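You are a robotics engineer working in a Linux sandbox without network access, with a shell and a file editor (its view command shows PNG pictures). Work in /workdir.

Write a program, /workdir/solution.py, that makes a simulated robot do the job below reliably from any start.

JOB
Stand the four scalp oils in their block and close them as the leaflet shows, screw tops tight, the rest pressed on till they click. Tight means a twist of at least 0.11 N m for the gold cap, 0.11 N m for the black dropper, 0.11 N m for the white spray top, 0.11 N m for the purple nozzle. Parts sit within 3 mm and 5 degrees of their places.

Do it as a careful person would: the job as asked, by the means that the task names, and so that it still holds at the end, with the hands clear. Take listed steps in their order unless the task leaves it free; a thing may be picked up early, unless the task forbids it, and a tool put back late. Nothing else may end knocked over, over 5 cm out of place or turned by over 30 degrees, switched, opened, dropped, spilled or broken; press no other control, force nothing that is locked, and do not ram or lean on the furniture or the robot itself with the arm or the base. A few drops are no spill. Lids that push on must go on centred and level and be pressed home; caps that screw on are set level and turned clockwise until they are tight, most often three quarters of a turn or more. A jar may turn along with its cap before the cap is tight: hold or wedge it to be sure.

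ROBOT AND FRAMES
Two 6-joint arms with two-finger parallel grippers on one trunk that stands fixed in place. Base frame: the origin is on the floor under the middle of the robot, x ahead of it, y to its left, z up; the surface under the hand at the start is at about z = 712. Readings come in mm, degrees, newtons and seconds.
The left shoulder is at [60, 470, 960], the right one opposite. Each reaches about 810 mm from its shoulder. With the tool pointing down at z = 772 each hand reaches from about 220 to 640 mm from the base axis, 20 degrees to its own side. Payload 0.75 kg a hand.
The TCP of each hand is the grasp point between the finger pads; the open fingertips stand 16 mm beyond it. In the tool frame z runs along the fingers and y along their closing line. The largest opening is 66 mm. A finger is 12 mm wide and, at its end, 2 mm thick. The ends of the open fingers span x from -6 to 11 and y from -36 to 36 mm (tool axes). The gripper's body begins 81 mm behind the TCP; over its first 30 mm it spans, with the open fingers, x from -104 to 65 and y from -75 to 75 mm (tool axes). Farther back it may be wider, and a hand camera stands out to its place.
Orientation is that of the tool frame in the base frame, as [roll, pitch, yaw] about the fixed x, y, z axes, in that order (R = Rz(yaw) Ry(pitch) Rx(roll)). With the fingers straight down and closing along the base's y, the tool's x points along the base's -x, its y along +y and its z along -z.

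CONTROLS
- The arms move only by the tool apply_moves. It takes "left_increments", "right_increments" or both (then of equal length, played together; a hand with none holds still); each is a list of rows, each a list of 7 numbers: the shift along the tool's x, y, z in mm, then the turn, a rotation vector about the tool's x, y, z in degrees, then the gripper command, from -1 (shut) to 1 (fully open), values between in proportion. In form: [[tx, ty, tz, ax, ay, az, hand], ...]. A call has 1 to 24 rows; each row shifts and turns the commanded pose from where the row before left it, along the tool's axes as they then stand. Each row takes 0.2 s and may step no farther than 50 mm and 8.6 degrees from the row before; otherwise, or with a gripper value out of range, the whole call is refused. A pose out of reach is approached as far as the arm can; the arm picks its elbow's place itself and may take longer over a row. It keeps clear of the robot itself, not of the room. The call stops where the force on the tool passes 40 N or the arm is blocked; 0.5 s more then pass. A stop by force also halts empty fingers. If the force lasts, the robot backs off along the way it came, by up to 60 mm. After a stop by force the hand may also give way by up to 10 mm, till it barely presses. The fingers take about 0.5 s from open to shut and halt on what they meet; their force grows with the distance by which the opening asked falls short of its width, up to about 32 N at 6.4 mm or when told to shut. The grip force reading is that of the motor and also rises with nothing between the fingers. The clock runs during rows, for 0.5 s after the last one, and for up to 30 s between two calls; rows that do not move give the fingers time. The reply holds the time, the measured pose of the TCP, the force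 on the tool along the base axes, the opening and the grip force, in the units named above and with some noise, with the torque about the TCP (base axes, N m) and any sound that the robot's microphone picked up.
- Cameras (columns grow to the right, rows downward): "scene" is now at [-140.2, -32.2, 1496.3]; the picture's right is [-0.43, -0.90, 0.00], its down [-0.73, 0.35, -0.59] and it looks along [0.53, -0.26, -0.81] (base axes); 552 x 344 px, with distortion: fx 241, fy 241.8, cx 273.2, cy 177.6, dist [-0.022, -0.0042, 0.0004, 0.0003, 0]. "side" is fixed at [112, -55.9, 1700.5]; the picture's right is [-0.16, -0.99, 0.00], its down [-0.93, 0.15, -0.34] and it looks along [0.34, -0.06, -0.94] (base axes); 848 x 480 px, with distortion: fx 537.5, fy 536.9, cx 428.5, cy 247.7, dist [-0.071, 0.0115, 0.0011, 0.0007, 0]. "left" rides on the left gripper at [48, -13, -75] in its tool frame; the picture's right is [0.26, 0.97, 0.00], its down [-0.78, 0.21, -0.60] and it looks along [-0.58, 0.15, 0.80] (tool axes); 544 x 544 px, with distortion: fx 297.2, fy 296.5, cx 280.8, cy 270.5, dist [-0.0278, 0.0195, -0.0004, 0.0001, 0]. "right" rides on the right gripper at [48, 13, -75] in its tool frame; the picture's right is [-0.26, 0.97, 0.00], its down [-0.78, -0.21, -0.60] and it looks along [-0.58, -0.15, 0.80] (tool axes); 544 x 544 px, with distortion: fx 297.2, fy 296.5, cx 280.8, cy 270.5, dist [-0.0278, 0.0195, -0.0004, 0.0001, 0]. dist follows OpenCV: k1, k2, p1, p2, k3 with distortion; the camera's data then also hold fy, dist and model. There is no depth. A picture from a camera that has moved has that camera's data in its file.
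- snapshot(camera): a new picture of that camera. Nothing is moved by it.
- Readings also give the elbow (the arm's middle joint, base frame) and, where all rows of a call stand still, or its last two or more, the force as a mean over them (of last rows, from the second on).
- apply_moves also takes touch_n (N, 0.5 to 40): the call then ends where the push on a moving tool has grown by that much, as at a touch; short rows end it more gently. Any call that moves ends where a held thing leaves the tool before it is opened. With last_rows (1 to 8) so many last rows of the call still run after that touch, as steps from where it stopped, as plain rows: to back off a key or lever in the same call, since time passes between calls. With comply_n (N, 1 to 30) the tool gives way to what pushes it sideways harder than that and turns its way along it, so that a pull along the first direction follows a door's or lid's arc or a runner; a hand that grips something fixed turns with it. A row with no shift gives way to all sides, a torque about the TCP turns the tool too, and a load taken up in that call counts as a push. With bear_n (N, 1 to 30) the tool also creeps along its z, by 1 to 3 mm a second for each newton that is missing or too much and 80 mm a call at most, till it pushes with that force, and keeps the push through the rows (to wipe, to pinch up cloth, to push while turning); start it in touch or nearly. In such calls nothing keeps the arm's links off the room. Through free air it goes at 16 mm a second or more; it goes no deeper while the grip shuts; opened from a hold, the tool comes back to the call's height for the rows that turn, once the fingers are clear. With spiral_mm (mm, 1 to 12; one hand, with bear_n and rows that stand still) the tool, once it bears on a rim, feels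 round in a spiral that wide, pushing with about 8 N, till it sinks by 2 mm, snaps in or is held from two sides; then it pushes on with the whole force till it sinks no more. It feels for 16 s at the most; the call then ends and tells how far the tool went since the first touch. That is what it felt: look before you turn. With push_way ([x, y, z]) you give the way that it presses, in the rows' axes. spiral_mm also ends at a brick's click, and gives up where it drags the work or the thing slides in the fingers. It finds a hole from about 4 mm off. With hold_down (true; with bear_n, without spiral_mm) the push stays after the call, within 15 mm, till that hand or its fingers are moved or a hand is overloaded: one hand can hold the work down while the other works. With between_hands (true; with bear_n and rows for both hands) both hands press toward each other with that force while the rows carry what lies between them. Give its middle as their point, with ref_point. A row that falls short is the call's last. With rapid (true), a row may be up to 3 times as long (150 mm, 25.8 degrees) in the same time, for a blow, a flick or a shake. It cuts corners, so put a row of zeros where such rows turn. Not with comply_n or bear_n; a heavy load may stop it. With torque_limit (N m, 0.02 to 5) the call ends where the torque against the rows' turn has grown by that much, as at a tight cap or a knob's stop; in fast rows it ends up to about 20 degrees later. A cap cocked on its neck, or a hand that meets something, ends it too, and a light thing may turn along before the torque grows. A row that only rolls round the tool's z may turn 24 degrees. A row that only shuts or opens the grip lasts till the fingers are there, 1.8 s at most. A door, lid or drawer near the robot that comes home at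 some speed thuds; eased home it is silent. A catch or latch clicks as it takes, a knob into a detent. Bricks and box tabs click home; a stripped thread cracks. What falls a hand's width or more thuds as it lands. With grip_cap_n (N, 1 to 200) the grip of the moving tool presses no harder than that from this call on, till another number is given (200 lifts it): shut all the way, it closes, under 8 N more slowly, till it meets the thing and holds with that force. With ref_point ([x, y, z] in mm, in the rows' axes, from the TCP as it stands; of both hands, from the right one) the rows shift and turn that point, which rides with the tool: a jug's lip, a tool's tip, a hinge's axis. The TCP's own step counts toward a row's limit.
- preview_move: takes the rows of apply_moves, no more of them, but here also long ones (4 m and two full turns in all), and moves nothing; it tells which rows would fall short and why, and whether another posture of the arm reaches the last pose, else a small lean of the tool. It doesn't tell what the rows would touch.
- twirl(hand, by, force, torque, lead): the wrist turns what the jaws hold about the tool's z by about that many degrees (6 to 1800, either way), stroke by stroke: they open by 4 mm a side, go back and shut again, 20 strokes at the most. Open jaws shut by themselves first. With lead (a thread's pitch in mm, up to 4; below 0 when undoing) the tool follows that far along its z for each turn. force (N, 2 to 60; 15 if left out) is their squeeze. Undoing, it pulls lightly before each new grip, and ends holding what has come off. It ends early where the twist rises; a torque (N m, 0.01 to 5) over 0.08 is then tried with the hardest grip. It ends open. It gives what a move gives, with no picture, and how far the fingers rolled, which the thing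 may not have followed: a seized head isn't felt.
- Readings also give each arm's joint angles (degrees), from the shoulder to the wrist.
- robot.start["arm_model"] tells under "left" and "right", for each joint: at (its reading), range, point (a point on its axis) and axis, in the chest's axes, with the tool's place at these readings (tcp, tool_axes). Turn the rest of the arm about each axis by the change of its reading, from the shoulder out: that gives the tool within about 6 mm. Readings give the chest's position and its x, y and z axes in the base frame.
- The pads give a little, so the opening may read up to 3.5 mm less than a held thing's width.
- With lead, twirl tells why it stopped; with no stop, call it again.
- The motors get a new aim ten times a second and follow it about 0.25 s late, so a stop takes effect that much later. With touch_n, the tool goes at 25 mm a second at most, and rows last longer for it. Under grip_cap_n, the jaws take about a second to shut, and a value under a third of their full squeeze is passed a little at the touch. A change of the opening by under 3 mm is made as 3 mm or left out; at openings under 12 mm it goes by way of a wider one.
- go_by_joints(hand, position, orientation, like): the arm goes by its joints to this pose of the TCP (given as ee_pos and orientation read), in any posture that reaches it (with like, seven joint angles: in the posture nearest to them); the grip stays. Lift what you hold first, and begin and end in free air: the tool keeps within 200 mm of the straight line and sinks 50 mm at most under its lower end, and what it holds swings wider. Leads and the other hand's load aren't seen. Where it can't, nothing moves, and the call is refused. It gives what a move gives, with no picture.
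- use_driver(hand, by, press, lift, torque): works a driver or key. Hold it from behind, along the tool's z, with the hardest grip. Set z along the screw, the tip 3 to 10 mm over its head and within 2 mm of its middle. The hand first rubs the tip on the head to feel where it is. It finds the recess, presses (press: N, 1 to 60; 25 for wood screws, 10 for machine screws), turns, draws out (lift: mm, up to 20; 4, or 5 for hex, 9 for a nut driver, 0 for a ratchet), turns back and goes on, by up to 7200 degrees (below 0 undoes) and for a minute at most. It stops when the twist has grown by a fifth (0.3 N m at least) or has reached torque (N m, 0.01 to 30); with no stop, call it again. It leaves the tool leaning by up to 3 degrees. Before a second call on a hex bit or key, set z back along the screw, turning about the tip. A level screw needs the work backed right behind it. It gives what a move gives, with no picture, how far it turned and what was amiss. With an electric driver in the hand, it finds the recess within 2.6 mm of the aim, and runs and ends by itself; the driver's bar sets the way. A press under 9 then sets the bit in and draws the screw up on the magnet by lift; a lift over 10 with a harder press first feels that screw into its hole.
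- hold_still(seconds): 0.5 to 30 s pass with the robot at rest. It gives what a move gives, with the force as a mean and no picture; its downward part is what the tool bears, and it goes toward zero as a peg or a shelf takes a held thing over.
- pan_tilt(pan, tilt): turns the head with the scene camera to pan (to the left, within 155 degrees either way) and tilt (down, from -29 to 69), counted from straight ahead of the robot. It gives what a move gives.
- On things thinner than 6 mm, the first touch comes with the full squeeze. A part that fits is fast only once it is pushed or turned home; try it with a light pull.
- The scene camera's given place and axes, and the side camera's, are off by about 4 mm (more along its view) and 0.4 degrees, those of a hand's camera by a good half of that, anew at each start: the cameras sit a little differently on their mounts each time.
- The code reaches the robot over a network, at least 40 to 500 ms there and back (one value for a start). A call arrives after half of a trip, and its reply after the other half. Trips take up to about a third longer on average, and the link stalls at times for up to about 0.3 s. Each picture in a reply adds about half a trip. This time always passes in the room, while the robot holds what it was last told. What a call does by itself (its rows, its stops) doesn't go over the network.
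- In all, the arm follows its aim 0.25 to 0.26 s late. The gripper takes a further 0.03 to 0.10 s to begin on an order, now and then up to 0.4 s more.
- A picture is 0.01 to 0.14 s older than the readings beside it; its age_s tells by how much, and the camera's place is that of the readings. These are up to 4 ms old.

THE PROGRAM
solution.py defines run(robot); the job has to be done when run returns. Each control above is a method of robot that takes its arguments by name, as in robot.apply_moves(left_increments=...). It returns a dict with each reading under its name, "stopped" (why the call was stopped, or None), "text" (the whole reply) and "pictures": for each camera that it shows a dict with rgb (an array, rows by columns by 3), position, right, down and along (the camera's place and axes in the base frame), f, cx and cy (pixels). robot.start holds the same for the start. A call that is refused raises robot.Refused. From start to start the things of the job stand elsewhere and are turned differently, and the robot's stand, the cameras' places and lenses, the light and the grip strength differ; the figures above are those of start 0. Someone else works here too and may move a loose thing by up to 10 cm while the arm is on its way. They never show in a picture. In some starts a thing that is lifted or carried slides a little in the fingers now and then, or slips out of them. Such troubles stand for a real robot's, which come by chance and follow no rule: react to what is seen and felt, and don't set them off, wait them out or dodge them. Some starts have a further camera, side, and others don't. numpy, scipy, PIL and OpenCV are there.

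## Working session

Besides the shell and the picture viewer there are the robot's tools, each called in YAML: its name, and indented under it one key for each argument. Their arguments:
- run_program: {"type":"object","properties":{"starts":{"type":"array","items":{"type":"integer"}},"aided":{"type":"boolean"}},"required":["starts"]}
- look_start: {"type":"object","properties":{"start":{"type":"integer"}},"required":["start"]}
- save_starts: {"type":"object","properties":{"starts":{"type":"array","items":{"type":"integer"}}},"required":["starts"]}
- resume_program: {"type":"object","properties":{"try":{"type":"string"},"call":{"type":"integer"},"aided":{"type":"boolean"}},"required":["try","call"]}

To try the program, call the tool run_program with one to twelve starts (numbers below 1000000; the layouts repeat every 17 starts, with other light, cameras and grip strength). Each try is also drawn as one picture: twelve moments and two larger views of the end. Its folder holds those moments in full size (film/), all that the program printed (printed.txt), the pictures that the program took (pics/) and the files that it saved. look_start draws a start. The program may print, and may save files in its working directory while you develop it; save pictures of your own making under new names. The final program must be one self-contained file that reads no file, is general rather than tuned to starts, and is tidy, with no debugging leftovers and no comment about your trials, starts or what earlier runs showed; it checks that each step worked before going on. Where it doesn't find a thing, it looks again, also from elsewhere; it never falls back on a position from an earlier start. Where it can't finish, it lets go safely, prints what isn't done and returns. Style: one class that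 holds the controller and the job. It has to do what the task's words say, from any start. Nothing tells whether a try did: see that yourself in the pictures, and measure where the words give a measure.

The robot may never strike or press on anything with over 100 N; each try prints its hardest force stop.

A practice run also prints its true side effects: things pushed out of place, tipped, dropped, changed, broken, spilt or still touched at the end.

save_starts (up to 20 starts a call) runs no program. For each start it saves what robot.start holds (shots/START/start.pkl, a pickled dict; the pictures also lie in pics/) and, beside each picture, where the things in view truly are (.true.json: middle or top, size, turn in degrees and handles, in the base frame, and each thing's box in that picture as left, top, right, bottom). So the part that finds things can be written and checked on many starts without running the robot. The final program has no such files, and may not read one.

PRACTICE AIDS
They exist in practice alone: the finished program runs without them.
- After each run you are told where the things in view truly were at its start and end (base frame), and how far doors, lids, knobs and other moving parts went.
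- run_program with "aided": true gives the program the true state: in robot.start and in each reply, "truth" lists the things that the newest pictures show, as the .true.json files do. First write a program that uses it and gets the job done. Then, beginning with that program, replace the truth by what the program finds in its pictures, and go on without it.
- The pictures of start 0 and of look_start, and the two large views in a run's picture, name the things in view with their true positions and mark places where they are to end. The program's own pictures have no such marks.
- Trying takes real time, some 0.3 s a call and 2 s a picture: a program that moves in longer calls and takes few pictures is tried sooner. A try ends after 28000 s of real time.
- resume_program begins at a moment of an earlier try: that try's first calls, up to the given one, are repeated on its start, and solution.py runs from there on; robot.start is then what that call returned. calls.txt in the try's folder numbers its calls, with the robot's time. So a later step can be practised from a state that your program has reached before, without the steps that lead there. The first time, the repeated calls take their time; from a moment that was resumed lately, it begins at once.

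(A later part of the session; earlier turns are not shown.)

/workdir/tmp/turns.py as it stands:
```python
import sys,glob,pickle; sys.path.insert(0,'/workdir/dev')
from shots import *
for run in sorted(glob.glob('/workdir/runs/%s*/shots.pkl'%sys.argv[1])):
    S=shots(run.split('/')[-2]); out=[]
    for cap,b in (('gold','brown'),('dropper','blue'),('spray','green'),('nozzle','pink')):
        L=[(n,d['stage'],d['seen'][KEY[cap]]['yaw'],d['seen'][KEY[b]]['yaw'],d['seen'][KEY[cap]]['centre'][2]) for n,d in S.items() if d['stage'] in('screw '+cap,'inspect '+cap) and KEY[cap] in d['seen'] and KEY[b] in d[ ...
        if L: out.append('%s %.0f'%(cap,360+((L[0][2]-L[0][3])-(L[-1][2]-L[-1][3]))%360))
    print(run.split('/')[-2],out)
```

```bash
cd /workdir && for s in 53 54 58; do echo == $s; ls -la runs/031_start$s | head -20; tail -5 runs/031_start$s/printed.txt; tail -3 runs/031_start$s/log.txt; tail -3 runs/031_start$s/calls.txt | cut -c1-200; done; cat dev/watch.py
```

```text
== 53
total 1560
drwxr-xr-x  4 agent agent    4096 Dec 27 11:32 .
drwxr-xr-x 72 agent agent    4096 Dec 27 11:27 ..
-rw-r--r--  1 agent agent    2314 Jan  1  1970 calls.txt
drwxr-xr-x  2 agent agent    4096 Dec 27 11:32 film
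-rw-r--r--  1 agent agent 1323082 Jan  1  1970 film.png
-rw-r--r--  1 agent agent     898 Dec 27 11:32 log.txt
drwxr-xr-x  2 agent agent    4096 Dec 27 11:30 pics
-rw-r--r--  1 agent agent       0 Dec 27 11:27 printed.txt
-rw-r--r--  1 agent agent     100 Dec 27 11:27 solution.py
-rw-r--r--  1 agent agent  241295 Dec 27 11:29 state_43.pkl
104/187   sight brown 9 sta [290. 279.] 0.91 1.9 | sta [290. 279.] 0.91 1.9 | sta [ 293. -365.] 0.20 2.0
106/194     off left 0.7 [-2.2 -1.2 -2.7] [  5.   9. 142. -57.  56.  28.]
109/199   sight brown 2 sta [291. 279.] 0.97 2.0 | sta [291. 279.] 0.97 2.0 | lyi [303. 255.] 0.20 2.0
107 194.4 s snapshot
108 198.9 s apply_moves
109 199.0 s snapshot
== 54
total 6092
drwxr-xr-x  4 agent agent    4096 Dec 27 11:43 .
drwxr-xr-x 72 agent agent    4096 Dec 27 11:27 ..
-rw-r--r--  1 agent agent   16553 Jan  1  1970 calls.txt
drwxr-xr-x  2 agent agent    4096 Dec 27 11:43 film
-rw-r--r--  1 agent agent 1247013 Jan  1  1970 film.png
-rw-r--r--  1 agent agent   18738 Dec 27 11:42 log.txt
drwxr-xr-x  2 agent agent   16384 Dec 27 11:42 pics
-rw-r--r--  1 agent agent       0 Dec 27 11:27 printed.txt
-rw-r--r--  1 agent agent     100 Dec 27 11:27 solution.py
-rw-r--r--  1 agent agent  463656 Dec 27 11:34 state_163.pkl
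-rw-r--r--  1 agent agent  463969 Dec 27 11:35 state_200.pkl
-rw-r--r--  1 agent agent  463968 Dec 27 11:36 state_238.pkl
-rw-r--r--  1 agent agent  463969 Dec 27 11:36 state_273.pkl
-rw-r--r--  1 agent agent  463968 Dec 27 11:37 state_313.pkl
-rw-r--r--  1 agent agent  463968 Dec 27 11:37 state_349.pkl
-rw-r--r--  1 agent agent  241521 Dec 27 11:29 state_45.pkl
-rw-r--r--  1 agent agent  463968 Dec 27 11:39 state_463.pkl
-rw-r--r--  1 agent agent  463971 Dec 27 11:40 state_554.pkl
-rw-r--r--  1 agent agent  463965 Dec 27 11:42 state_663.pkl
710/1318   seat cover [0.6 0.4 0.5]
710/1318 seated cover -0.3 err [0.5 0.3 0.2] tilt 1/0 
710/1318 == state nozzle
708 1314.8 s snapshot
709 1318.1 s apply_moves
710 1318.5 s snapshot
== 58
total 1868
drwxr-xr-x  4 agent agent    4096 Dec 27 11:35 .
drwxr-xr-x 72 agent agent    4096 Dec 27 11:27 ..
-rw-r--r--  1 agent agent    3454 Jan  1  1970 calls.txt
drwxr-xr-x  2 agent agent    4096 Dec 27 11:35 film
-rw-r--r--  1 agent agent 1195024 Jan  1  1970 film.png
-rw-r--r--  1 agent agent    3904 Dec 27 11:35 log.txt
drwxr-xr-x  2 agent agent    4096 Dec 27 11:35 pics
-rw-r--r--  1 agent agent       0 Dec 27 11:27 printed.txt
-rw-r--r--  1 agent agent     100 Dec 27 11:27 solution.py
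-rw-r--r--  1 agent agent  444139 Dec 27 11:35 state_159.pkl
-rw-r--r--  1 agent agent  241291 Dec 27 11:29 state_43.pkl
159/349   sight tip 2 lyi [ 275. -125.] 0.99 2.0 | lyi [ 275. -125.] 0.99 2.0 | sta [ 276. -124.] 0.67 2.0
159/349 located tip lying err [ 0.  -0.2 -0.2] tilt 90/89 dyaw -0
159/349 == state fetch
157 347.1 s apply_moves
158 349.4 s apply_moves
159 349.6 s snapshot
"""logging subclass for practice runs"""
from probe import *
import copy,traceback,functools
KEY={v:k for k,v in NAMES.items()}; KEY['stand']='dropper stand'
class Tap:
    def __init__(s,robot,owner): s.r=robot; s.o=owner; s.start=robot.start; s.Refused=robot.Refused; s.n=0
    def __getattr__(s,name):
        def call(**kw):
            s.n+=1; r=getattr(s.r,name)(**kw)
            for t in r.get('truth') or []: s.o.tr[t['name']]=t
            if name=='snapshot': s.o.seen={t['name']:t for t in r.get('truth') or []}
            h=[l for l in r['text'].split('\n') if l.startswith('heard')]
            if h or r.get('stopped'): s.o.say('  !',name,h or '',(r.get('stopped') or '')[:90])
            return r
        return call
class Watch(OilSet):
    def __init__(s,robot):
        s.tr={}; s.seen={}; s.out=open('log.txt','w'); s.shots=[]; s.stage=''; super().__init__(Tap(robot,s))
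    def say(s,*a): print('%d/%.0f'%(s.robot.n,s.reply['time_s']),*a,file=s.out,flush=True)
    def key(s,p): return 'stand' if p is s.stand else [k for k,q in s.parts.items() if q is p][0]
    def W(s): return s.block@inverse(shift(*s.tr['marble bottle block']['centre'][:2],746))
    def off(s,p,pose):
        t=s.seen.get(KEY[s.key(p)])
        if not t: return ''
        d=(inverse(s.W())@pose@[0,0,(p.low+p.high)/2,1])[:3]-t['centre']
        a=''
        if t['tilt']>30 and p is not s.stand: a='dyaw %.0f'%(wrap(np.arctan2(pose[1,2],pose[0,2])-(t['yaw']-90)*DEG)/DEG)
        return 'err %s tilt %.0f/%.0f %s'%(d.round(1),np.arccos(pose[2,2].clip(-1,1))/DEG,t['tilt'],a)
    def snapshot(s,hand):
        raw=s.robot.snapshot(camera=hand)['pictures'][hand]; a=s.arms[hand]
        s.shots.append(dict(n=s.robot.n,stage=s.stage,hand=hand,raw={**raw,'rgb':cv2.imencode('.png',raw['rgb'])[1]},reply={k:v for k,v in s.reply.items() if k.startswith((hand,'time'))},error=a.error.copy(),table=a.table,block=s.block,seen=s.seen,
            parts={s.key(p):(p.pose,p.state) for p in (s.stand,*s.parts.values())},load=a.load and (s.key(a.load.part),a.load.pose,a.load.taken)))
        p=make_picture(raw,s.reply,hand,a.error); p.n=s.robot.n; return p
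    def state(s,name):
        d={k:v for k,v in s.__dict__.items() if k not in('robot','reply','out','shots')}
        d['arms']={h:Record(**{**a.__dict__,'views':[],'fingers':[]}) for h,a in s.arms.items()}; d['fixtures']={k:v for k,v in s.fixtures.items() if k!='clutter'}
        pickle.dump(d,open(f'state_{s.robot.n}.pkl','wb')); s.say('== state',name)
    def restore(s,path):
        s.__dict__.update(pickle.load(open(path,'rb'))); new={**make_parts(),'stand':make_stand()}
        for p in (s.stand,*s.parts.values()): p.__dict__.update({a:b for a,b in new[s.key(p)].__dict__.items() if a not in('pose','state','done')})
        s.robot.n=int(path.split('_')[-1][:-4])
        if len(s.clutter): s.fixtures['clutter']=cloud(s.clutter)
        s.restored=True
    restored=False
    def prepare(s):
        if not s.restored: super().prepare()
    def survey(s): s.stage='survey'; s.state('survey'); r=super().survey(); s.say('clutter',len(s.clutter),'bare',len(s.bare)); return r
    def sightings(s,p,pics,*g):
        F=super().sightings(p,pics,*g); s.say('  sight',s.key(p),len(pics),' | '.join('%s %s %.2f %.1f'%(f.state[:3],middle_of(p,f.pose)[:2].round(),f.support,f.sight) for f in F[:3])); return F
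    def locate(s,p,pics):
        s.stage='locate '+s.key(p); r=super().locate(p,pics); s.say('located',s.key(p),p.state,r and s.off(p,p.pose)); return r
    def plan(s,p,*a):
        t=time.time(); m=super().plan(p,*a); s.say('plan',s.key(p),m.hand,'lean',round(m.lean/DEG),'w',m.hold.width,m.state,m.place[:3,3].round(),'cost %.1f %.1fs'%(m.cost,time.time()-t)); return m
    def pick(s,p,m): s.stage='pick '+s.key(p); super().pick(p,m); s.say('picked gap',s.reply[m.hand+'_finger_gap'],s.reply[m.hand+'_grip_force'])
    def refit(s,p,pics):
        f=fit_part(pics[-1:],p,p.pose,SPREAD[p.state],s.obstacles(p),reaches=(7,3,2),doubt=.5); s.say('  refit s%.2f v%.2f'%(f.support,f.sight),(middle_of(p,f.pose)-middle_of(p)).round(1),s.off(p,f.pose)); super().refit(p,pics)
    def look_at_load(s,h):
        pic=super().look_at_load(h); l=s.arms[h].load; f=fit_part(l.views[-1:],l.part,l.pose,SPREAD['held'],[],PADS,(2,),.5); pads=PADS; l.first=getattr(l,'first',l.taken)
        s.say('  load s%.2f'%f.support,(step_of(inverse(pads)@l.pose@inverse(l.first)@pads)/[1,1,1,DEG,DEG,DEG]).round(1)[[0,2,4]],'spin %.1f'%(step_of(inverse(l.first)@l.pose)[5]/DEG) if l.hold.spins else '',s.off(l.part,pic.tool@l.pose)); return pic
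    def measure_seat(s,p,pics):
        T=super().measure_seat(p,pics)
        if not p.done: s.say('  seat',s.key(p),(T-s.goal_of(p))[:3,3].round(1))
        return T
    def insert(s,h): s.stage='set '+s.key(s.arms[h].load.part); super().insert(h); s.say('inserted',s.stage[4:])
    def turn_slowly(s,h,g): r=super().turn_slowly(h,g); s.say('  tighten',r.tolist(),s.reply[h+'_grip_force']); return r
    def trim(s,h,k):
        d=(tool_at(h,s.joints(h))-tool_at(h,s.arms[h].goal))[:3,3]
        if norm(d)>3.5: s.say('    off',h,k,d.round(1),(s.arms[h].goal/DEG).round())
        super().trim(h,k)
    def sink(s,h,place,hs):
        s.trace=[]; s.place=place; r=super().sink(h,place,hs); s.say('    sink',r,' '.join('%.1f:%s'%(z,d.round(1)) for z,d in zip(hs,s.trace))); s.trace=None; return r
    trace=None
    def slide(s,h,*a,**k):
        super().slide(h,*a,**k)
        if s.trace is not None and s.arms[h].load: s.trace.append((s.tool(h)@s.arms[h].load.pose-s.place)[:3,3])
    def loosen(s,l): s.say('  loosen'); super().loosen(l)
    def push_home(s,p): s.stage='push '+s.key(p); s.say('push_home'); super().push_home(p)
    def put_down(s,h,*a): s.stage='put'; super().put_down(h,*a)
    def press(s,h,F):
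        z=s.tool(h)[:3,3]; super().press(h,F)
        if F: s.say('press',s.clicked,(s.tool(h)[:3,3]-z).round(1),s.reply[h+'_ft_force'])
    def plan_strokes(s,p):
        s.stage='screw '+s.key(p); m=super().plan_strokes(p); s.say('strokes',m.hand,'lean',round(m.lean/DEG),'span',round(np.ptp(m.angles)/DEG),'score %.1f'%m.score); return m
    def play(s,h,goals,**kw):
        T=s.tool(h); r=super().play(h,goals,**kw)
        if kw.get('push',0)>3: s.say('    push',kw['push'],(s.tool(h)-T)[:3,3].round(1),s.reply[h+'_ft_force'])
        if 'torque_limit' in kw: s.say('  stroke %.0f'%(step_of(s.tool(h)@inverse(T))[5]/DEG),'gap',s.reply[h+'_finger_gap'],s.reply[h+'_torque'])
        return r
    def seated_height(s,p,pics):
        T,z=super().seated_height(p,pics); s.say('seated',s.key(p),'%.1f'%z,s.off(p,T)); return T,z
    def inspect(s,p): s.stage='inspect '+s.key(p); super().inspect(p)
    def fetch_early(s,p):
        if p is s.parts['brown']: s.state('fetch')
        if not p.done: super().fetch_early(p)
    def mount(s,p):
        if not p.done: s.state(s.key(p)); super().mount(p)
    def make_safe(s): s.say('MAKE SAFE',traceback.format_exc(-1).strip().split('\n')[-1]); s.stage='safe'; super().make_safe()
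    def persist(s,step,*a,**k):
        def wrapped(*a):
            try: return step(*a)
            except Exception as e: s.say('FAILED',repr(e)[:200],[f.name for f in traceback.extract_tb(e.__traceback__)][1:]); raise
        return super().persist(wrapped,*a,**k)
    def go(s):
        t=time.time(); c=time.process_time()
        try: s.work()
        finally: pickle.dump(s.shots,open('shots.pkl','wb')); print('calls',s.robot.n,'pics',len(s.shots),'sim',s.reply['time_s'],'real %.0f cpu %.0f'%(time.time()-t,time.process_time()-c))
```

```bash
cd /workdir && (dmesg 2>/dev/null | tail -5); cat /sys/fs/cgroup/memory.events /sys/fs/cgroup/memory.max /sys/fs/cgroup/memory.peak 2>/dev/null; free -m; du -sh runs; df -h /workdir | tail -1; sed -n 56,62p src/n_plan.py; cat runs/031_start59/printed.txt; python3 tmp/turns.py 031
```

```text
               total        used        free      shared  buff/cache   available
Mem:            3984         374        2961          13         888        3609
Swap:              0           0           0
6.8G	runs
/dev/vda        252G  8.4G   73G  11% /

        With later, the obstacles of a later time, it is the transfer to make now so that the rest can wait."""
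        grasps, now = grasps_of(part), self.obstacles(part)
        places, states = [part.pose, goal], [part.state, 'set']
        costs, copies = map(np.concatenate, zip(self.grasp_costs(part, grasps, [part.pose], self.rise_of(part), now),
                                                self.grasp_costs(part, grasps, [goal], rise, later or now)))
        extra = np.array([grasp.cost for grasp in grasps]) + 4.0
655 s: the red tip cap is not where it was
1493 s: the red tip cap is not on its place
Stopped: not found: red tip cap
Not done: red tip cap
calls 1186 pics 320 sim 1723.4 real 1181 cpu 166
031_start49 ['gold 540', 'dropper 540', 'spray 540', 'nozzle 540']
031_start50 ['gold 540', 'dropper 541', 'spray 540', 'nozzle 540']
031_start51 ['gold 540', 'dropper 541', 'spray 540', 'nozzle 539']
031_start52 ['gold 539', 'dropper 540', 'spray 540', 'nozzle 540']
031_start55 ['gold 540', 'dropper 541', 'spray 540', 'nozzle 539']
031_start56 ['gold 539', 'dropper 540', 'spray 540', 'nozzle 540']
031_start57 ['gold 540', 'dropper 540', 'spray 540', 'nozzle 540']
031_start59 ['gold 539', 'dropper 541', 'spray 540', 'nozzle 539']
031_start60 ['gold 540', 'dropper 540', 'spray 541', 'nozzle 540']
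```

```bash
cd /workdir && cat src/e_finding.py src/d_parts.py
```

```text
# ---------------------------------------------------------------- finding parts in pictures

# Log colours beside the table's (brightness, red over green, green over blue): how common, mean, Cholesky factor.
COLOURS = {
    'table': (30, (0.00, 0.00, 0.01), (0.22, -0.02, 0.02, -0.03, 0.03, 0.04)),
    'white': (8, (0.07, -0.06, -0.13), (0.28, -0.01, 0.02, -0.02, 0.03, 0.04)),
    'black': (4, (-1.25, -0.06, -0.19), (0.34, -0.05, 0.06, -0.05, 0.04, 0.08)),
    'wood': (3, (-0.58, 0.15, -0.07), (0.26, -0.06, 0.06, -0.11, 0.08, 0.08)),
    'brown': (1.5, (-0.77, 0.33, 0.44), (0.30, -0.04, 0.06, -0.08, 0.14, 0.13)),
    'blue': (1, (-0.75, -0.22, -0.73), (0.30, 0.00, 0.13, 0.05, 0.12, 0.10)),
    'green': (1, (-0.79, -0.51, 0.31), (0.30, 0.02, 0.16, -0.07, -0.05, 0.08)),
    'pink': (1, (-0.37, 0.43, -0.31), (0.28, -0.06, 0.08, -0.02, -0.05, 0.07)),
    'gold': (1.5, (-0.45, 0.16, 0.69), (0.40, -0.09, 0.05, -0.21, 0.08, 0.17)),
    'cover': (1, (0.10, -0.18, -0.12), (0.25, -0.03, 0.03, -0.04, 0.02, 0.04)),
    'tip': (1, (-0.52, 0.81, -0.11), (0.32, -0.10, 0.12, -0.06, 0.02, 0.09)),
    'nozzle': (1, (-0.49, 0.17, -0.76), (0.40, -0.04, 0.06, 0.02, -0.04, 0.10)),
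}


def colour_shares(picture, table):
    """For each colour, how likely each pixel is to show it."""
    logs = np.log(cv2.GaussianBlur(picture.rgb, (0, 0), 0.6) + np.float32(10)) - np.log(table + 10).astype(np.float32)
    tones = logs.reshape(-1, 3) @ np.float32([[1 / 3, 1, 0], [1 / 3, -1, 1], [1 / 3, 0, -1]])
    odds = {}
    for name, (weight, mean, factor) in COLOURS.items():
        root = np.zeros((3, 3), np.float32)
        root[np.tril_indices(3)] = factor
        off = (tones - np.float32(mean)) @ inverse(root).T
        odds[name] = weight / np.prod(np.diag(root)) / (1 + np.einsum('ij,ij->i', off, off) / 7) ** 5
    total = sum(odds.values()) / 255
    return {name: (odd / total).astype(np.uint8).reshape(picture.clear.shape) for name, odd in odds.items()}


def likeness(picture, part):
    """How much each pixel looks like the part, from 0 to 1."""
    return sum(picture.shares[name] * np.float32(weight / 255) for name, weight in part.colours.items())


def hidden(points, eye, obstacles):
    """Which points the obstacles hide from the eye."""
    obstacles = [thing for thing in obstacles if thing.field is None]
    if not obstacles:
        return np.zeros(len(points), bool)
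    into, half = np.array([o.into for o in obstacles]), np.array([o.half - 0.5 for o in obstacles])[:, None]
    start = apply(into, points + unit(eye - points) * 2)
    way = apply(into, eye[None]) - start + 1e-9
    ends = np.array([(-half - start) / way, (half - start) / way])
    return (np.maximum(ends.min(0).max(-1), 0) < np.minimum(ends.max(0).min(-1), 1)).any(0)


def outline(picture, part, pose, obstacles):
    """Points on the part's silhouette, in its own frame, with their pixels and normals and which are in sight."""
    mask, rows = np.zeros(picture.clear.shape, np.uint8), []
    for solid in part.shown:
        pixels = project(picture, apply(pose, solid.points))
        fill_hull(mask, pixels, 255)
        ring = cv2.convexHull(pixels.astype(np.float32), returnPoints=False)[:, 0]
        ring = np.r_[ring, ring[0]]
        sides = np.diff(pixels[ring], axis=0)
        run = np.cumsum(np.r_[0, norm(sides) + 1e-6])
        marks = np.interp(np.arange(0.5, run[-1], max(2.0, run[-1] / 110)), run, np.arange(len(run)))
        k, share = marks.astype(int), (marks % 1)[:, None]
        rows.append(np.c_[solid.points[ring[k]] * (1 - share) + solid.points[ring[k + 1]] * share,
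                          unit(vector(sides[k, 1], -sides[k, 0])), np.full(len(k), solid.dark)])
    points, normals, dark = np.split(np.concatenate(rows), [3, 5], axis=1)
    pixels = project(picture, apply(pose, points))
    kept = (sample(mask, pixels + normals * 2.2) < 60) != dark[:, 0]
    points, pixels, normals = points[kept], pixels[kept], (normals * (1 - 2 * dark))[kept]
    if part.marks is not None:
        marks, camera = part.marks, inverse(pose) @ picture.camera
        front = (unit(camera[:3, 3] - marks.points) * marks.faces).sum(1) > 0.12
        more = edge_normals(picture, camera, marks.points[front], marks.tangents[front], marks.outward[front])
        points, pixels, normals = np.r_[points, marks.points[front]], np.r_[pixels, more[0]], np.r_[normals, more[1]]
    clear = np.pad(np.ones(np.subtract(mask.shape, 6), np.float32), 3) if part.state == 'held' else picture.clear
    seen = (sample(clear, pixels) > 0.99) & ~hidden(apply(pose, points), picture.camera[:3, 3], obstacles)
    return Record(points=points[seen], pixels=pixels[seen], normals=normals[seen], share=seen.mean() if len(seen) else 0)


def match_outline(picture, like, edges, reach, doubt=0.0):
    """Moves the silhouette's points to where the part's colour ends in a sharp edge; weights tell how clearly.

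    With doubt in the colours, a sharp edge of any colour counts for that much."""
    inside, offsets = cross_lines(like, edges.pixels, edges.normals, reach + 3)
    values, _ = cross_lines(picture.lab, edges.pixels, edges.normals, reach + 3)
    sums = np.cumsum(inside, 1)
    step = (sums[:, 5:-7] - sums[:, :-12] - sums[:, 11:-1] + sums[:, 6:-6]) / 5
    step = np.maximum(np.maximum(step, doubt * (0.3 + step)), 0)
    slope, offsets = norm((values[:, 7:-5] - values[:, 5:-7]) * [1, 1.5, 1.5]), offsets[6:-6]
    rough, _ = strongest(step * np.sqrt(slope), offsets)
    nearby = np.abs(offsets - rough[:, None]) < 1.3
    k = np.clip((slope * nearby).argmax(1), 1, len(offsets) - 2)
    before, peak, after = (slope[np.arange(len(k)), k + d] for d in (-1, 0, 1))
    offset = offsets[k] + 0.5 * np.clip(0.5 * (before - after) / np.minimum(before - 2 * peak + after, -1e-6), -1, 1)
    edges.pixels = edges.pixels + edges.normals * offset[:, None]
    edges.weights = np.clip(np.maximum((step * nearby).max(1) * 3 - 0.3, doubt), 0, 1) * np.clip(peak / 3, 0, 1)


def fit_part(pictures, part, pose, spread, obstacles, frame=None, reaches=(9, 5, 3, 2), doubt=0.0, start=None):
    """Fits the part's silhouette to the pictures. The pose may give by spread along and about the frame's axes.

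    Gives the pose, how well the visible silhouette fits (about 1 at best), and how many whole ones were visible.
    Views of a held part are all from one side, so together they count for less."""
    frame, held = shift(middle_of(part, pose)) if frame is None else frame, part.state == 'held'
    x = np.zeros(6) if start is None else step_of(inverse(frame) @ start @ inverse(pose) @ frame)
    local, likes = inverse(frame) @ pose, [likeness(picture, part) for picture in pictures]
    for reach in reaches:
        views = [(p, like, outline(p, part, frame @ pose_of(x) @ local, obstacles)) for p, like in zip(pictures, likes)]
        views = [view for view in views if len(view[2].points) > 5]
        if not views:
            return Record(pose=pose, support=0.0, sight=0.0)
        for view in views:
            match_outline(*view, reach, doubt)
        weights = np.concatenate([edges.weights for _, _, edges in views])

        def residuals(x):
            back = inverse(frame @ pose_of(x) @ local)
            return np.concatenate([misses(picture, back @ picture.camera, edges) for picture, _, edges in views])

        trust = weights * min(15 * len(views) ** (0.5 if held else 1) / (weights.sum() + 1), 0.3)
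        x = solve(residuals, x, [1, 1, 1, DEG, DEG, DEG], np.multiply(spread, (reach / 2) ** 1.5), reach / 5, 4, trust,
                  0.0 if held else 0.4)
    support = np.mean(weights * (np.abs(residuals(x)) < 1.2)) / part.contrast
    return Record(pose=frame @ pose_of(x) @ local, support=support, sight=sum(edges.share for _, _, edges in views))


def colour_support(pictures, likes, points, obstacles=()):
    """For each point, how much it looks like the part in the pictures that show it."""
    flat, total, count = points.reshape(-1, 3), 0, 0
    for picture, like in zip(pictures, likes):
        column, row = np.clip(project(picture, flat), 0, np.subtract(like.shape[::-1], 1)).round().astype(int).T
        seen = picture.clear[row, column] * ~hidden(flat, picture.camera[:3, 3], obstacles)
        total, count = total + like[row, column] * seen, count + seen
    return ((total + 0.1) / (count + 0.5)).reshape(points.shape[:-1])


def best_views(pictures, point, obstacles, count):
    """The pictures that show the point best, from as unlike directions as can be."""
    ring = point + vector(*grid((-14, 14), (-14, 14)), 0)
    eyes = np.array([picture.camera[:3, 3] for picture in pictures]) - point
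    worth = np.array([np.mean(sample(p.clear, project(p, ring)) * ~hidden(ring, p.camera[:3, 3], obstacles)) ** 2
                      for p in pictures]) / norm(eyes)
    chosen = []
    while len(chosen) < count and worth.max() > 2e-4:
        chosen.append(worth.argmax())
        worth *= np.clip(angle_between(eyes, eyes[chosen[-1]]) / (30 * DEG), 0.3, 1)
        worth[chosen[-1]] = 0
    return [pictures[k] for k in chosen]


# How far a part may be from where it is thought to be.
SPREAD = {'standing': (12, 12, 0.5, 0.2 * DEG, 0.2 * DEG, 15 * DEG),
          'lying': (12, 12, 0.5, 0.2 * DEG, 0.2 * DEG, 15 * DEG),
          'racked': (2, 2, 0.5, 0.3 * DEG, 0.3 * DEG, 1 * DEG),
          'set': (0.6, 0.6, 0.3, 0.3 * DEG, 0.3 * DEG, 1.5 * DEG),
          'held': (0.7, 0.2, 0.7, 0.4 * DEG, 0.8 * DEG, 0.4 * DEG),
          'slid': (1.5, 0.2, 1.5, 0.4 * DEG, 5 * DEG, 0.4 * DEG)}


def fit_held(views, load, pose, spread, start):
    """Fits a held part, in the tool frame; a bottle held by its neck may have turned about its axis."""
    spread, frame = np.array(SPREAD[spread]), PADS
    if load.hold.spins:
        neck = apply(pose, UP[None] * (load.part.high - 6))[0]
        spread[5], frame = 4 * DEG, shift(neck) @ turn('y', np.arctan2(pose[0, 2], pose[2, 2]))
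    return fit_part(views, load.part, pose, spread, [], frame, (7, 4, 2), 0.5, start)


def without(picture, things):
    """The picture with the things in front of the camera masked out."""
    mask = np.ones(picture.clear.shape, np.uint8)
    for thing in things:
        if thing.field is None:
            corners = apply(inverse(thing.into), vector(*grid(*[(-1, 1)] * 3)) * (thing.half + 1))
            if apply(inverse(picture.camera), corners)[:, 2].min() > 20 and corners[:, 2].max() > TABLE + 2:
                fill_hull(mask, project(picture, corners), 0)
    return Record(**{**vars(picture), 'clear': picture.clear * mask})


def resting_poses(part, state, x, y, level):
    yaws = np.arange(0, part.period if state == 'standing' else 360, 10) * DEG
    return shift(0, 0, level - TABLE) @ (standing_pose if state == 'standing' else lying_pose)(part, x, y, yaws)


def search(pictures, part, spots, obstacles, level=TABLE):
    """Looks for the part resting on the level, at a table of spots; gives all fits."""
    likes, fits = [likeness(picture, part) for picture in pictures], []
    open_views = [without(picture, obstacles) for picture in pictures]
    for state in part.rests:
        core = apply(resting_poses(part, state, 0, 0, level), part.core).mean((0, 1)) * UP
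        support = cv2.GaussianBlur(colour_support(open_views, likes, spots + core), (0, 0), 0.8)
        for _ in range(3):
            if support.max() < 0.3:
                break
            spot = spots.reshape(-1, 3)[support.argmax()]
            support[norm(spots - spot) < max(30, 4 * part.stride)] = 0
            views = best_views(pictures, spot + core, obstacles, 5)
            if not views:
                continue
            near = [likeness(picture, part) for picture in views]
            for step in np.maximum(part.stride * np.array([1.3, 0.6, 0.2]), 1.5):
                moves = spot + vector(*grid(*[np.arange(-3, 4) * step] * 2), 0)
                poses = shift(moves)[:, None] @ resting_poses(part, state, 0, 0, level)
                fill = colour_support(views, near, apply(poses, part.skin)).mean(-1)
                best = np.unravel_index(fill.argmax(), fill.shape)
                spot = moves[best[0]]
            fits.append(fit_part(views, part, poses[best], SPREAD[state], obstacles))
            fits[-1].state = state
    return fits


def upright_evidence(pictures, part, pose, obstacles):
    """Above zero where a plain cap's mouth is at the end that the pose says.

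    The mouth is a dark hole in a lighter rim; that of a clear cap lets more of the table's tint through."""
    radius, total = part.pieces[0].radius, 0.0
    for (z, out), picture in itertools.product(((part.low, -1), (part.high, 1)), pictures):
        points = apply(pose, np.r_[CIRCLE * radius * (0.6 if part.clear else 0.2), CIRCLE * (radius - 1.5)] + z * UP)
        eye, pixels = picture.camera[:3, 3], project(picture, points)
        facing = max(unit(eye - points[0]) @ pose[:3, 2] * out - 0.3, 0) * (200 / norm(eye - points[0])) ** 2
        if part.clear:
            red, green, _ = np.log(sample(cv2.GaussianBlur(np.float32(picture.rgb), (0, 0), 1.2), pixels[:12]) + 10).T
            hollow = 8.5 * (np.percentile(green - red, 65) - np.min(green - red))
        else:
            light = sample(picture.lab[..., 0], pixels) + 5
            hollow = np.log(np.percentile(light[12:], 25) / light[:12].mean())
        seen = (sample(picture.clear, pixels) * ~hidden(points, eye, obstacles)).mean()
        total += out * (0.3 - np.clip(hollow, 0, 0.7)) * facing * seen
    return total


def fit_pocket(pictures, block, pocket, obstacles):
    """The block's pose as the pictures show it, most exact at the given pocket."""
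    frame, x = block @ shift(0, pocket, 0), np.zeros(6)
    start = inverse(frame) @ block
    for reach in (8, 4, 2):
        pose, views = frame @ pose_of(x) @ start, []
        for picture in pictures:
            edges = find_edges(picture, inverse(pose) @ picture.camera, BLOCK_EDGES, reach)
            seen = ~hidden(apply(pose, edges.points + 2 * UP), picture.camera[:3, 3], obstacles)
            views.append((picture, Record(points=edges.points[seen], pixels=edges.pixels[seen], normals=edges.normals[seen])))
        if sum(len(edges.points) for _, edges in views) < 25:
            return block
        trust = 0.1 / (1 + ramp(np.abs(np.concatenate([e.points[:, 1] for _, e in views]) - pocket), 40) ** 2)
        x = solve(lambda x: np.concatenate([misses(p, inverse(frame @ pose_of(x) @ start) @ p.camera, e) for p, e in views]),
                  x, [1, 1, 1, DEG, DEG, DEG], [1, 1, 0.5, 0.1 * DEG, 0.1 * DEG, 0.3 * DEG], reach / 4, 3, trust)
    return frame @ pose_of(x) @ start


def surface_points(pictures):
    """Points on whatever has a pattern or an edge, by stereo from pictures taken a few centimetres apart."""
    first, nearness = pictures[0], np.linspace(1 / 1000, 1 / 110, 90)
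    greys = [p.lab[..., 0] - cv2.GaussianBlur(p.lab[..., 0], (0, 0), 4) + 1e3 * (1 - p.clear) * (p is not first)
             for p in pictures]
    corners = np.float32([(0, 0), (500, 0), (0, 500), (500, 500)])

    def place(pixels, near):
        return apply(first.camera, vector(*((pixels - first.centre) / first.focus).T, 1) / near)

    def mismatch(picture, grey, near):
        warp = cv2.getPerspectiveTransform(corners, np.float32(project(picture, place(corners, near))))
        moved = cv2.warpPerspective(grey, warp, grey.shape[::-1], flags=cv2.INTER_LINEAR | cv2.WARP_INVERSE_MAP,
                                    borderValue=1e3)
        return cv2.blur(np.minimum(np.abs(moved - greys[0]), 99), (9, 9))[::4, ::4]

    costs = np.array([sum(mismatch(p, grey, near) for p, grey in zip(pictures[1:], greys[1:])) for near in nearness])
    best = np.clip(costs.argmin(0), 1, len(costs) - 2)
    before, least, after, farther = (np.take_along_axis(costs, np.maximum(best + d, 0)[None], 0)[0] for d in (-1, 0, 1, -8))
    rival = np.where(np.abs(np.arange(len(costs))[:, None, None] - best) > 3, costs, np.inf).min(0)
    sure = (rival > 2 * least + 0.5) & (farther < 40) & (cv2.erode(first.clear, np.ones((9, 9)))[::4, ::4] > 0)
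    best = best + np.clip(0.5 * (before - after) / (np.maximum(before, after) - least + 1e-6), -0.5, 0.5)
    return place(np.argwhere(sure)[:, ::-1] * 4, np.interp(best[sure], np.arange(len(costs)), nearness)[:, None])


# ---------------------------------------------------------------- the parts

PAD_X, PAD_HALF, TIP = 3.5, 4.9, 16.0
PADS = shift(PAD_X, 0, 10)
TIGHT = 0.11  # N m


def piece(*rings, corner=None, longer=0.0, along=0.0, dark=False):
    """A convex solid from rings of (height, half width): round, or square with that corner radius.

    A square one may be longer along x, by that much at each end, and shifted along x.
    A dark one stands out against the rest of its part."""
    angles = np.arange(48) * 7.5 * DEG + 1e-3
    circle = vector(np.cos(angles), np.sin(angles), 0)
    points = np.concatenate([(circle * half if corner is None else np.sign(circle) * (half - corner) + circle * corner)
                             + np.sign(circle) * [longer, 0, 0] + [along, 0, z] for z, half in rings])
    return Record(points=points, middle=(points.min(0) + points.max(0)) / 2, size=np.ptp(points, axis=0),
                  radius=np.ptp(points[:, 1]) / 2 if corner is None else corner, dark=dark)


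def hold(width, above, pasts, square=False, headings=(0,), cost=0.0, ends=False, spins=False):
    """A way to grip a part, by its sides or its ends: the fingertips stay `above` its base and reach `past` its axis."""
    return Record(width=width, above=above, pasts=pasts, square=square, headings=headings, cost=cost, ends=ends, spins=spins)


def by_ends(length, past):
    return hold(length, length / 2, (past,), cost=2.0, ends=True)


def seat(on, rest, home, gates, forces=(), aside=0.0):
    """Where a part belongs: its height over what takes it when set on and when home.

    Gates are the heights above its rest at which it may catch on an edge; forces are those to try for a click."""
    return Record(on=on, rest=rest, home=home, gates=gates, forces=forces, aside=aside, rise=gates[0] + 18)


def make_part(name, colours, pieces, holds=(), lying=None, place=None, **traits):
    """A part with its origin on its axis; lying gives the origin's height and the axis' tilt on the table."""
    points = np.concatenate([p.points for p in pieces])
    shown = [p for p in pieces if p.size[1] > 6.5]
    skin = np.concatenate([p.middle + (p.points[3::6] - p.middle) * np.maximum(1 - 3 / p.size, 0) for p in shown
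                           if not p.dark])
    usual = dict(rests=('standing', 'lying'), period=1, squeeze=8.0, racks=False, plain=False, clear=False,
                 contrast=0.85, marks=None, weight=0.0, tries=8)
    return Record(name=name, colours=colours, pieces=pieces, shown=shown, holds=holds, lying=lying, seat=place,
                  points=points[::6], skin=skin, core=shown[0].middle[None], low=points[:, 2].min(),
                  high=points[:, 2].max(), stride=max(np.ptp(points, axis=0).max() / 12, 3), pose=None, state=None,
                  done=False, **{**usual, **traits})


def label_edges(half, across, low, high):
    """The rims of the labels on a bottle's four faces; their outward side is the label's."""
    lines = []
    for face in np.array([(1, 0, 0), (0, 1, 0), (-1, 0, 0), (0, -1, 0)]):
        middle, side = face * half, np.cross(UP, face)
        for s, z in ((-1, high), (1, low)):
            lines += [(middle + side * (1 - across) + UP * z, middle + side * (across - 1) + UP * z, UP * s, False, 12),
                      (middle + side * s * across + UP * (low + 1), middle + side * s * across + UP * (high - 1), -side * s,
                       False, 12)]
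    edges = edge_model(lines)
    edges.faces = np.trunc(edges.points * [1, 1, 0] / (half - 0.1))
    return edges


def make_bottle(colour, width, height, neck, label):
    shoulder, half, edge = height - 14, width / 2, 3.4
    rounding = [(edge * (1 - np.cos(a)), half - 0.4 - edge * (1 - np.sin(a))) for a in np.array([0, 30, 60, 90]) * DEG]
    body = piece(*rounding, *[(shoulder - 0.2 - z, r) for z, r in rounding], corner=edge)
    top = piece((shoulder, neck / 2 - 0.15), (height - 0.5, neck / 2 - 0.15), (height, neck / 2 - 0.65))
    holds = [hold(width, shoulder - 24, (9,), square=True),
             hold(neck, shoulder + 2.5, (6,), square=True, headings=range(0, 90, 15), cost=2.5, spins=True)]
    return make_part(colour + ' bottle', {colour: 1}, [top, body], holds, (half, 90),
                     seat(None, -26, -26, (26,), aside=POCKETS[colour][0]), period=90, contrast=0.65,
                     marks=label_edges(half + 0.12, half - 3.9, *label), weight=1.35e-5 * width ** 2 * shoulder)


def make_parts():
    """The parts in the leaflet's order."""
    return {
        'brown': make_bottle('brown', 27, 80, 18, (32.4, 55.3)),
        'blue': make_bottle('blue', 34, 80, 18, (32.4, 55.3)),
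        'green': make_bottle('green', 38, 96, 20, (34.4, 69.4)),
        'pink': make_bottle('pink', 42, 100, 22, (34.8, 72.7)),
        'plug': make_part('roller ball plug', {'white': 1, 'cover': 1},
                          [piece((0, 8.15), (8.6, 8.15), (10, 6.2)), piece((-8, 4.3), (-6, 6), (0, 6)),
                           piece((10.4, 4.5), (12.2, 3.8), (13.6, 2.3), (14.1, 0.8), dark=True)],
                          [hold(16, 2, (5,))], (8, 90),
                          seat('brown', 81.4, 80, (6.6,), (20, 27, 32, 37, 42)), racks=True, contrast=0.7, tries=5),
        'gold': make_part('gold cap', {'gold': 1, 'brown': 0.5}, [piece((0, 12.8), (30.2, 12.8), (31.8, 11.4))],
                          [hold(25, 9, (9, 5)), hold(25, 20, (5,), cost=2.0), by_ends(32, 3)], (12.4, 90),
                          seat('brown', 71, 67, (18, 9)), plain=True),
        'dropper': make_part('black dropper', {'black': 1},
                             [piece((0, 13.05), (14.4, 13.05), (16.1, 11.8)), piece((-54, 2), (0, 3)),
                              piece((16, 6.3), (36, 6.9), (43, 3))],
                             [hold(26, 2.5, (7, 4.5)), hold(13.4, 22, (6,), cost=2.5)], (13, 88.5),
                             seat('blue', 71, 67, (63, 9)), rests=('lying',), racks=True, contrast=0.6),
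        'spray': make_part('white spray top', {'white': 1, 'cover': 1},
                           [piece((0, 14.15), (14.5, 14.15), (16.1, 12.7)), piece((-68, 1.5), (0, 1.5)),
                            piece((16, 9), (21, 9)), piece((21, 6.8), (34.7, 6.8), (36, 5.6))],
                           [hold(27.5, 2.5, (7, 4.5)), hold(13.6, 22, (6,), cost=2.5)], (14, 88.5),
                           seat('green', 87.5, 83.5, (76.5, 8.5)), rests=('lying',), racks=True, contrast=0.7),
        'cover': make_part('clear spray cover', {'cover': 1}, [piece((0, 11.8), (23.5, 11.8), (25, 11))],
                           [hold(24, 6, (8, 5)), hold(24, 14, (5,), cost=2.0), by_ends(25, 3)], (12, 90),
                           seat('spray', 17.3, 16, (18.7,), (10, 14, 18, 23)), squeeze=4.0, contrast=0.7,
                           plain=True, clear=True),
        'nozzle': make_part('purple nozzle', {'nozzle': 1},
                            [piece((0, 15), (14.5, 15), (15.7, 14.2)), piece((15.7, 9.3), (32.3, 6.6)),
                             piece((32.3, 3.4), (45, 3.4), (48, 1.4))],
                            [hold(30, 2.5, (7, 4.5))], (19.4, 110), seat('pink', 91, 87, (9,))),
        'tip': make_part('red tip cap', {'tip': 1}, [piece((0, 6.65), (19.2, 6.65), (20.8, 5.2))],
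                         [hold(13.6, 6, (4.5, 3)), by_ends(21, 1)], (6.8, 90),
                         seat('nozzle', 33.3, 32, (14.7,), (8, 12, 16, 21, 27)), plain=True),
    }


STAND_HOLES = shift([-55, 0, 55], 0, 80)


def make_stand():
    posts = [piece((6, 22), (74, 22), corner=0.3, longer=-18, along=x) for x in (-81, 81)]
    plates = [piece((74, 22), (80, 22), corner=0.3, longer=63), piece((0, 40), (6, 40), corner=0.3, longer=45)]
    return make_part('dropper stand', {'wood': 1, 'brown': 0.5}, plates + posts, rests=('standing',), period=180,
                     contrast=0.7)


def solids(part, pose):
    return [box(pose @ shift(p.middle), p.size, p.radius) for p in part.pieces]


def standing_pose(part, x, y, yaw=0.0, level=TABLE):
    return shift(x, y, level - part.low) @ turn('z', yaw)


def lying_pose(part, x, y, yaw):
    """The part on its side with its middle over (x, y) and its top toward yaw."""
    height, tilt = part.lying
    return (shift(x, y, TABLE + height) @ turn('z', yaw) @ shift(-(part.low + part.high) / 2, 0, 0)
            @ turn('y', tilt * DEG))


def middle_of(part, pose=None):
    return ((part.pose if pose is None else pose) @ [0, 0, (max(part.low, -8) + part.high) / 2, 1])[..., :3]


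def grasps_of(part):
    """The kinds of grasp; each holds the tool's poses in the part's frame that the part's symmetry makes alike."""
    grasps = []
    for way in part.holds:
        copies = np.arange(0, 360, 90 if way.square else 15)
        leans = np.array([-90, 90] if way.ends else range(-135, 136, 5)) * DEG
        for lean, past, heading in itertools.product(leans, way.pasts, way.headings):
            height = way.above + (0 if way.ends else past * max(np.cos(lean), 0) + PAD_HALF * abs(np.sin(lean)))
            poses = (tool_pose([0, 0, height], (heading + copies) * DEG, lean, way.ends * np.pi / 2)
                     @ shift(-PAD_X, 0, past - TIP))
            eye = poses[0] @ CAMERA_MOUNT['left'][:, 3]
            head_on = ramp(35 * DEG - angle_between(eye[:3], UP), 9 * DEG if -20 < part.low < 0 else 25 * DEG)
            grasps.append(Record(poses=poses, hold=way, lean=lean, cost=way.cost + (max(way.pasts) - past) / 3 + head_on,
                                 past=past))
    return grasps


def ramp(value, scale):
    return (np.maximum(value, 0) / scale) ** 2


def strain(q):
    """What a posture costs: near its limits, stretched out or with a straight wrist the arm is less exact."""
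    room = joint_room(q)
    cost = ramp(10 * DEG - room, 7 * DEG) + ramp(60 * DEG - q[..., 2], 16 * DEG) + ramp(35 * DEG - q[..., 4], 16 * DEG)
    return np.where(room > 0, cost, np.inf)


def crowding(poses, gap, obstacles):
    """What it costs to have the gripper this near to things; only the fingertips may come very near."""
    points = gripper_points(gap)
    tips = clearance(apply(poses, points[points[:, 2] > -10]), obstacles, 3.0)
    body = clearance(apply(poses, points[points[:, 2] <= -10]), obstacles, 16.0)
    return np.where((tips > 0.8) & (body > 4), ramp(3 - tips, 2.5) + ramp(16 - body, 8), np.inf)


def in_fingers(pose, grasp):
    """A part's pose in the tool frame once the closing pads have centred it and squared it up."""
    wanted = inverse(grasp)
    slip = step_of(pose @ grasp) * [1, 0, 1, 0, 1, 0]
    return pose_of(slip) @ wanted
```

```bash
cd /workdir && grep -n -a "== state tip" runs/031_start59/log.txt; awk '/== state tip/{f=1} f' runs/031_start59/log.txt | cut -c1-170 | head -90
```

```text
371:926/1399 == state tip
926/1399 == state tip
926/1399 plan tip left lean 65 w 13.6 set [441.  -6. 840.] cost 6.4 0.1s
929/1409     off left 0.7 [-4.1 -1.2  1.5] [-65.  41.  84.  28.  44. 102.]
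930/1409   refit s1.12 v1.00 [ 0.7 -0.6 -0.1] err [ 0.5 -0.1 -0.6] tilt 90/89 dyaw -180
932/1411   refit s1.05 v1.00 [0.1 0.1 0.2] err [ 0.7 -0.  -0.4] tilt 90/89 dyaw 180
934/1413   refit s1.02 v1.00 [ 0.1 -0.  -0. ] err [ 0.8 -0.1 -0.6] tilt 90/89 dyaw 180
937/1417 picked gap 12.6 21.3
938/1421     off left 0.7 [ 1.4  3.5 -0.9] [-32.  53.  60. -72.  73. 111.]
939/1421   load s0.63 [ 0.2  0.4 -0.3]  err [-0.2 -1.5  0.2] tilt 0/180 dyaw 17
941/1424   load s0.71 [ 0.2  0.4 -0.4]  err [ 0.2 -1.3  1.1] tilt 1/179 dyaw -20
943/1425   load s0.66 [ 0.2  0.4 -0.5]  err [-0.4 -1.   1. ] tilt 1/180 dyaw 11
944/1425   load s0.64 [ 0.2  0.4 -0.5]  err [-0.4 -1.1  1.1] tilt 1/180 dyaw 7
944/1425   seat tip [0.6 0.2 1.3]
947/1429   load s0.63 [ 0.3  0.3 -0.5]  err [-0.1 -0.6  0.5] tilt 0/179 dyaw -44
947/1429   seat tip [0.6 0.2 1.3]
954/1436     sink False 12.5:[ 0.8 -0.9 14.1]
954/1436   loosen
957/1437   load s0.69 [ 0.1  1.1 -7.3]  err [-0.7 -2.4  1.1] tilt 7/179 dyaw -4
957/1437   seat tip [0.6 0.1 1.3]
964/1444     sink False 12.5:[ 0.3 -0.8 14.6]
964/1444   loosen
966/1445   load s0.72 [-0.1  1.6 -7.8]  err [-0.2 -2.7  1.1] tilt 1/173 dyaw 12
966/1445   seat tip [0.7 0.1 1.3]
969/1448     sink False 12.5:[-0.7 -0.5 14.5]
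969/1448   loosen
972/1450   load s0.75 [-0.1  1.7 -8.1]  err [ 0.2 -2.1  1. ] tilt 0/172 dyaw -25
972/1450   seat tip [0.7 0.2 1.3]
978/1455     sink False 12.5:[-0.1 -1.1 14.7]
978/1455   loosen
980/1456   load s0.71 [-0.2  2.  -9. ]  err [-0.2 -3.1  1.2] tilt 1/172 dyaw 4
980/1456   seat tip [0.6 0.2 1.4]
982/1458     sink False 12.5:[-0.1 -1.  14.4]
982/1458   loosen
985/1460   load s0.75 [-0.2  2.2 -9.9]  err [-0.6 -3.5 -0.2] tilt 1/171 dyaw 6
985/1460   seat tip [0.6 0.2 1.4]
991/1466     sink False 12.5:[ 0.3  0.2 14.5]
991/1466   loosen
993/1467   load s0.76 [ -0.1   1.9 -11.1]  err [-0.9 -3.2  0.4] tilt 1/170 dyaw 3
993/1467   seat tip [0.6 0.2 1.3]
998/1471     sink True 12.5:[-0.3  0.  13.6] 10.2:[ 0.   0.3 10.1] 6.7:[-0.2  0.4  7.6]
1000/1473     sink True 0.5:[-0.3  0.5  0.8] -2.0:[-0.7  0.4 -0.6]
1001/1473   load s0.73 [ -0.1   2.  -10.6]  err [-0.2 -2.7  0.4] tilt 1/169 dyaw -170
1002/1475     push 8 [ 0.2  0.4 -0.5] [-1.1, 0.5, 6.9]
1003/1476     push 12 [ 0.2  0.7 -0.9] [0.2, 2.5, 10.3]
1004/1477     push 16 [ -0.5   5.1 -13.2] [3.1, -1.3, 2.2]
1004/1477 press False [ -0.    6.2 -14.6] [3.1, -1.3, 2.2]
1008/1482 inserted tip
1008/1482 push_home
1012/1493   seat tip [0.  0.2 0.3]
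1012/1493 FAILED Failed('the red tip cap is not on its place') ['mount', 'mount', 'push_home', 'push_home', 'seated_height', 'seated_height']
1012/1493 MAKE SAFE NoneType: None
1014/1496 == state survey
1071/1573 clutter 11043 bare 354
1071/1573   sight tip 9 set [441.  -6.] 0.00 2.0
1071/1573 located tip None False
1071/1573 == state survey
1097/1609     off left 0.7 [-5.  -1.5 -0.9] [-58.  37.  63.   2.  48. -97.]
1103/1616     off left 0.7 [4.3 0.7 0.2] [ -55.   32.   72.  -26.   54. -126.]
1127/1644 clutter 11124 bare 361
1127/1644   sight tip 9 set [441.  -6.] 0.00 1.0
1127/1644 located tip None False
1127/1644 == state survey
1141/1664     off left 0.7 [-4.1 -1.6  1.2] [-47.  13. 100.  10.  56. -48.]
1183/1716 clutter 9765 bare 362
1183/1716   sight tip 9 set [441.  -6.] 0.00 1.0
1183/1716 located tip None False
1183/1716 MAKE SAFE NoneType: None
```

```bash
cd /workdir && grep -a -n "tip" runs/031_start59/log.txt | head -30 | cut -c1-170; cat dev/shots.py
```

```text
49:154/333   sight tip 9 lyi [334. -31.] 1.10 3.0 | sta [330. -31.] 0.47 3.0
51:160/350   sight tip 2 lyi [333. -31.] 0.59 2.0 | lyi [335. -31.] 0.59 2.0 | sta [337. -31.] 0.44 2.0
52:160/350 located tip lying err [-28.  -43.6  -0.2] tilt 90/89 dyaw -4
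189:411/655 FAILED Failed('the red tip cap is not where it was') ['mount', 'mount', 'transfer', 'pick', 'pick', 'check_around', 'check_place']
195:468/729   sight tip 9 lyi [362.  14.] 1.15 2.0 | sta [366.  12.] 0.57 2.0
197:473/743   sight tip 2 lyi [362.  13.] 1.16 2.0 | lyi [361.  13.] 1.16 2.0 | sta [360.  13.] 0.90 2.0
198:473/743 located tip lying err [-0.1  0.5 -0.6] tilt 90/89 dyaw 180
371:926/1399 == state tip
372:926/1399 plan tip left lean 65 w 13.6 set [441.  -6. 840.] cost 6.4 0.1s
383:944/1425   seat tip [0.6 0.2 1.3]
385:947/1429   seat tip [0.6 0.2 1.3]
389:957/1437   seat tip [0.6 0.1 1.3]
393:966/1445   seat tip [0.7 0.1 1.3]
397:972/1450   seat tip [0.7 0.2 1.3]
401:980/1456   seat tip [0.6 0.2 1.4]
405:985/1460   seat tip [0.6 0.2 1.4]
409:993/1467   seat tip [0.6 0.2 1.3]
417:1008/1482 inserted tip
419:1012/1493   seat tip [0.  0.2 0.3]
420:1012/1493 FAILED Failed('the red tip cap is not on its place') ['mount', 'mount', 'push_home', 'push_home', 'seated_height', 'seated_height']
424:1071/1573   sight tip 9 set [441.  -6.] 0.00 2.0
425:1071/1573 located tip None False
430:1127/1644   sight tip 9 set [441.  -6.] 0.00 1.0
431:1127/1644 located tip None False
435:1183/1716   sight tip 9 set [441.  -6.] 0.00 1.0
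436:1183/1716 located tip None False
from watch import *
import off
def shots(run): 
    return {d['n']:d for d in pickle.load(open(glob.glob(f'/workdir/runs/{run:03d}_*/shots.pkl')[0] if isinstance(run,int) else f'/workdir/runs/{run}/shots.pkl','rb'))}
def pic(d):
    raw={**d['raw'],'rgb':cv2.imdecode(d['raw']['rgb'],1)}; p=make_picture(raw,d['reply'],d['hand'],d['error'])
    if d['table'] is not None: p.shares=colour_shares(p,d['table'])
    return p
def world(d):
    s=OilSet(Record(start=off.st)); s.block=d['block']; s.arms[d['hand']].error=d['error']
    for k,(pose,state) in d['parts'].items():
        p=s.stand if k=='stand' else s.parts[k]; p.pose,p.state=pose,state
    return s
def over(p,part,pose,obs=(),im=None):
    im=cv2.resize(p.rgb,None,fx=2,fy=2,interpolation=cv2.INTER_CUBIC) if im is None else im
    e=outline(p,part,pose,list(obs)); px=e.pixels.copy()
    if len(px):
        match_outline(p,likeness(p,part),e,2)
        for a,w in zip(px,e.weights): cv2.circle(im,tuple(int(v) for v in (a*2+.5)*4),6,(0,255,255) if w>.5 else (255,0,0),-1,cv2.LINE_AA,2)
    return im
def show(run,ns,cols=3,size=540,zoom=None):
    S=shots(run); ims=[]
    for n in ns:
        d=S[n]; p=pic(d); s=world(d); im=cv2.resize(p.rgb,None,fx=2,fy=2,interpolation=cv2.INTER_CUBIC)
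        if d['load']:
            part=s.parts[d['load'][0]]; f=fit_part([p],part,p.tool@d['load'][1],SPREAD['held'],[],p.tool@PADS,(6,4,2),.5); im=over(p,part,f.pose,im=im)
        for k,q in s.parts.items():
            if q.pose is not None and q.state!='held' and (inverse(p.camera)@q.pose)[2,3]>30: im=over(p,q,q.pose,s.obstacles(q)[1:],im)
        if d['block'] is not None:
            for a in project(p,apply(d['block'],BLOCK_EDGES.points)): cv2.circle(im,tuple(int(v) for v in np.clip(a*2+.5,-99,9999)*4),5,(255,0,255),-1,cv2.LINE_AA,2)
        if zoom: im=im[zoom[1]*2:zoom[3]*2,zoom[0]*2:zoom[2]*2]
        ims.append(im)
    viz.sheet(ims,'/workdir/tmp/a.png',cols,['%d %s'%(n,S[n]['stage']) for n in ns],size=size)
if __name__=='__main__':
    a=sys.argv[1:]; show(int(a[0]) if a[0].isdigit() else a[0],list(map(int,a[1:])),cols=3 if len(a)<8 else 4,size=540 if len(a)<8 else 400)
```

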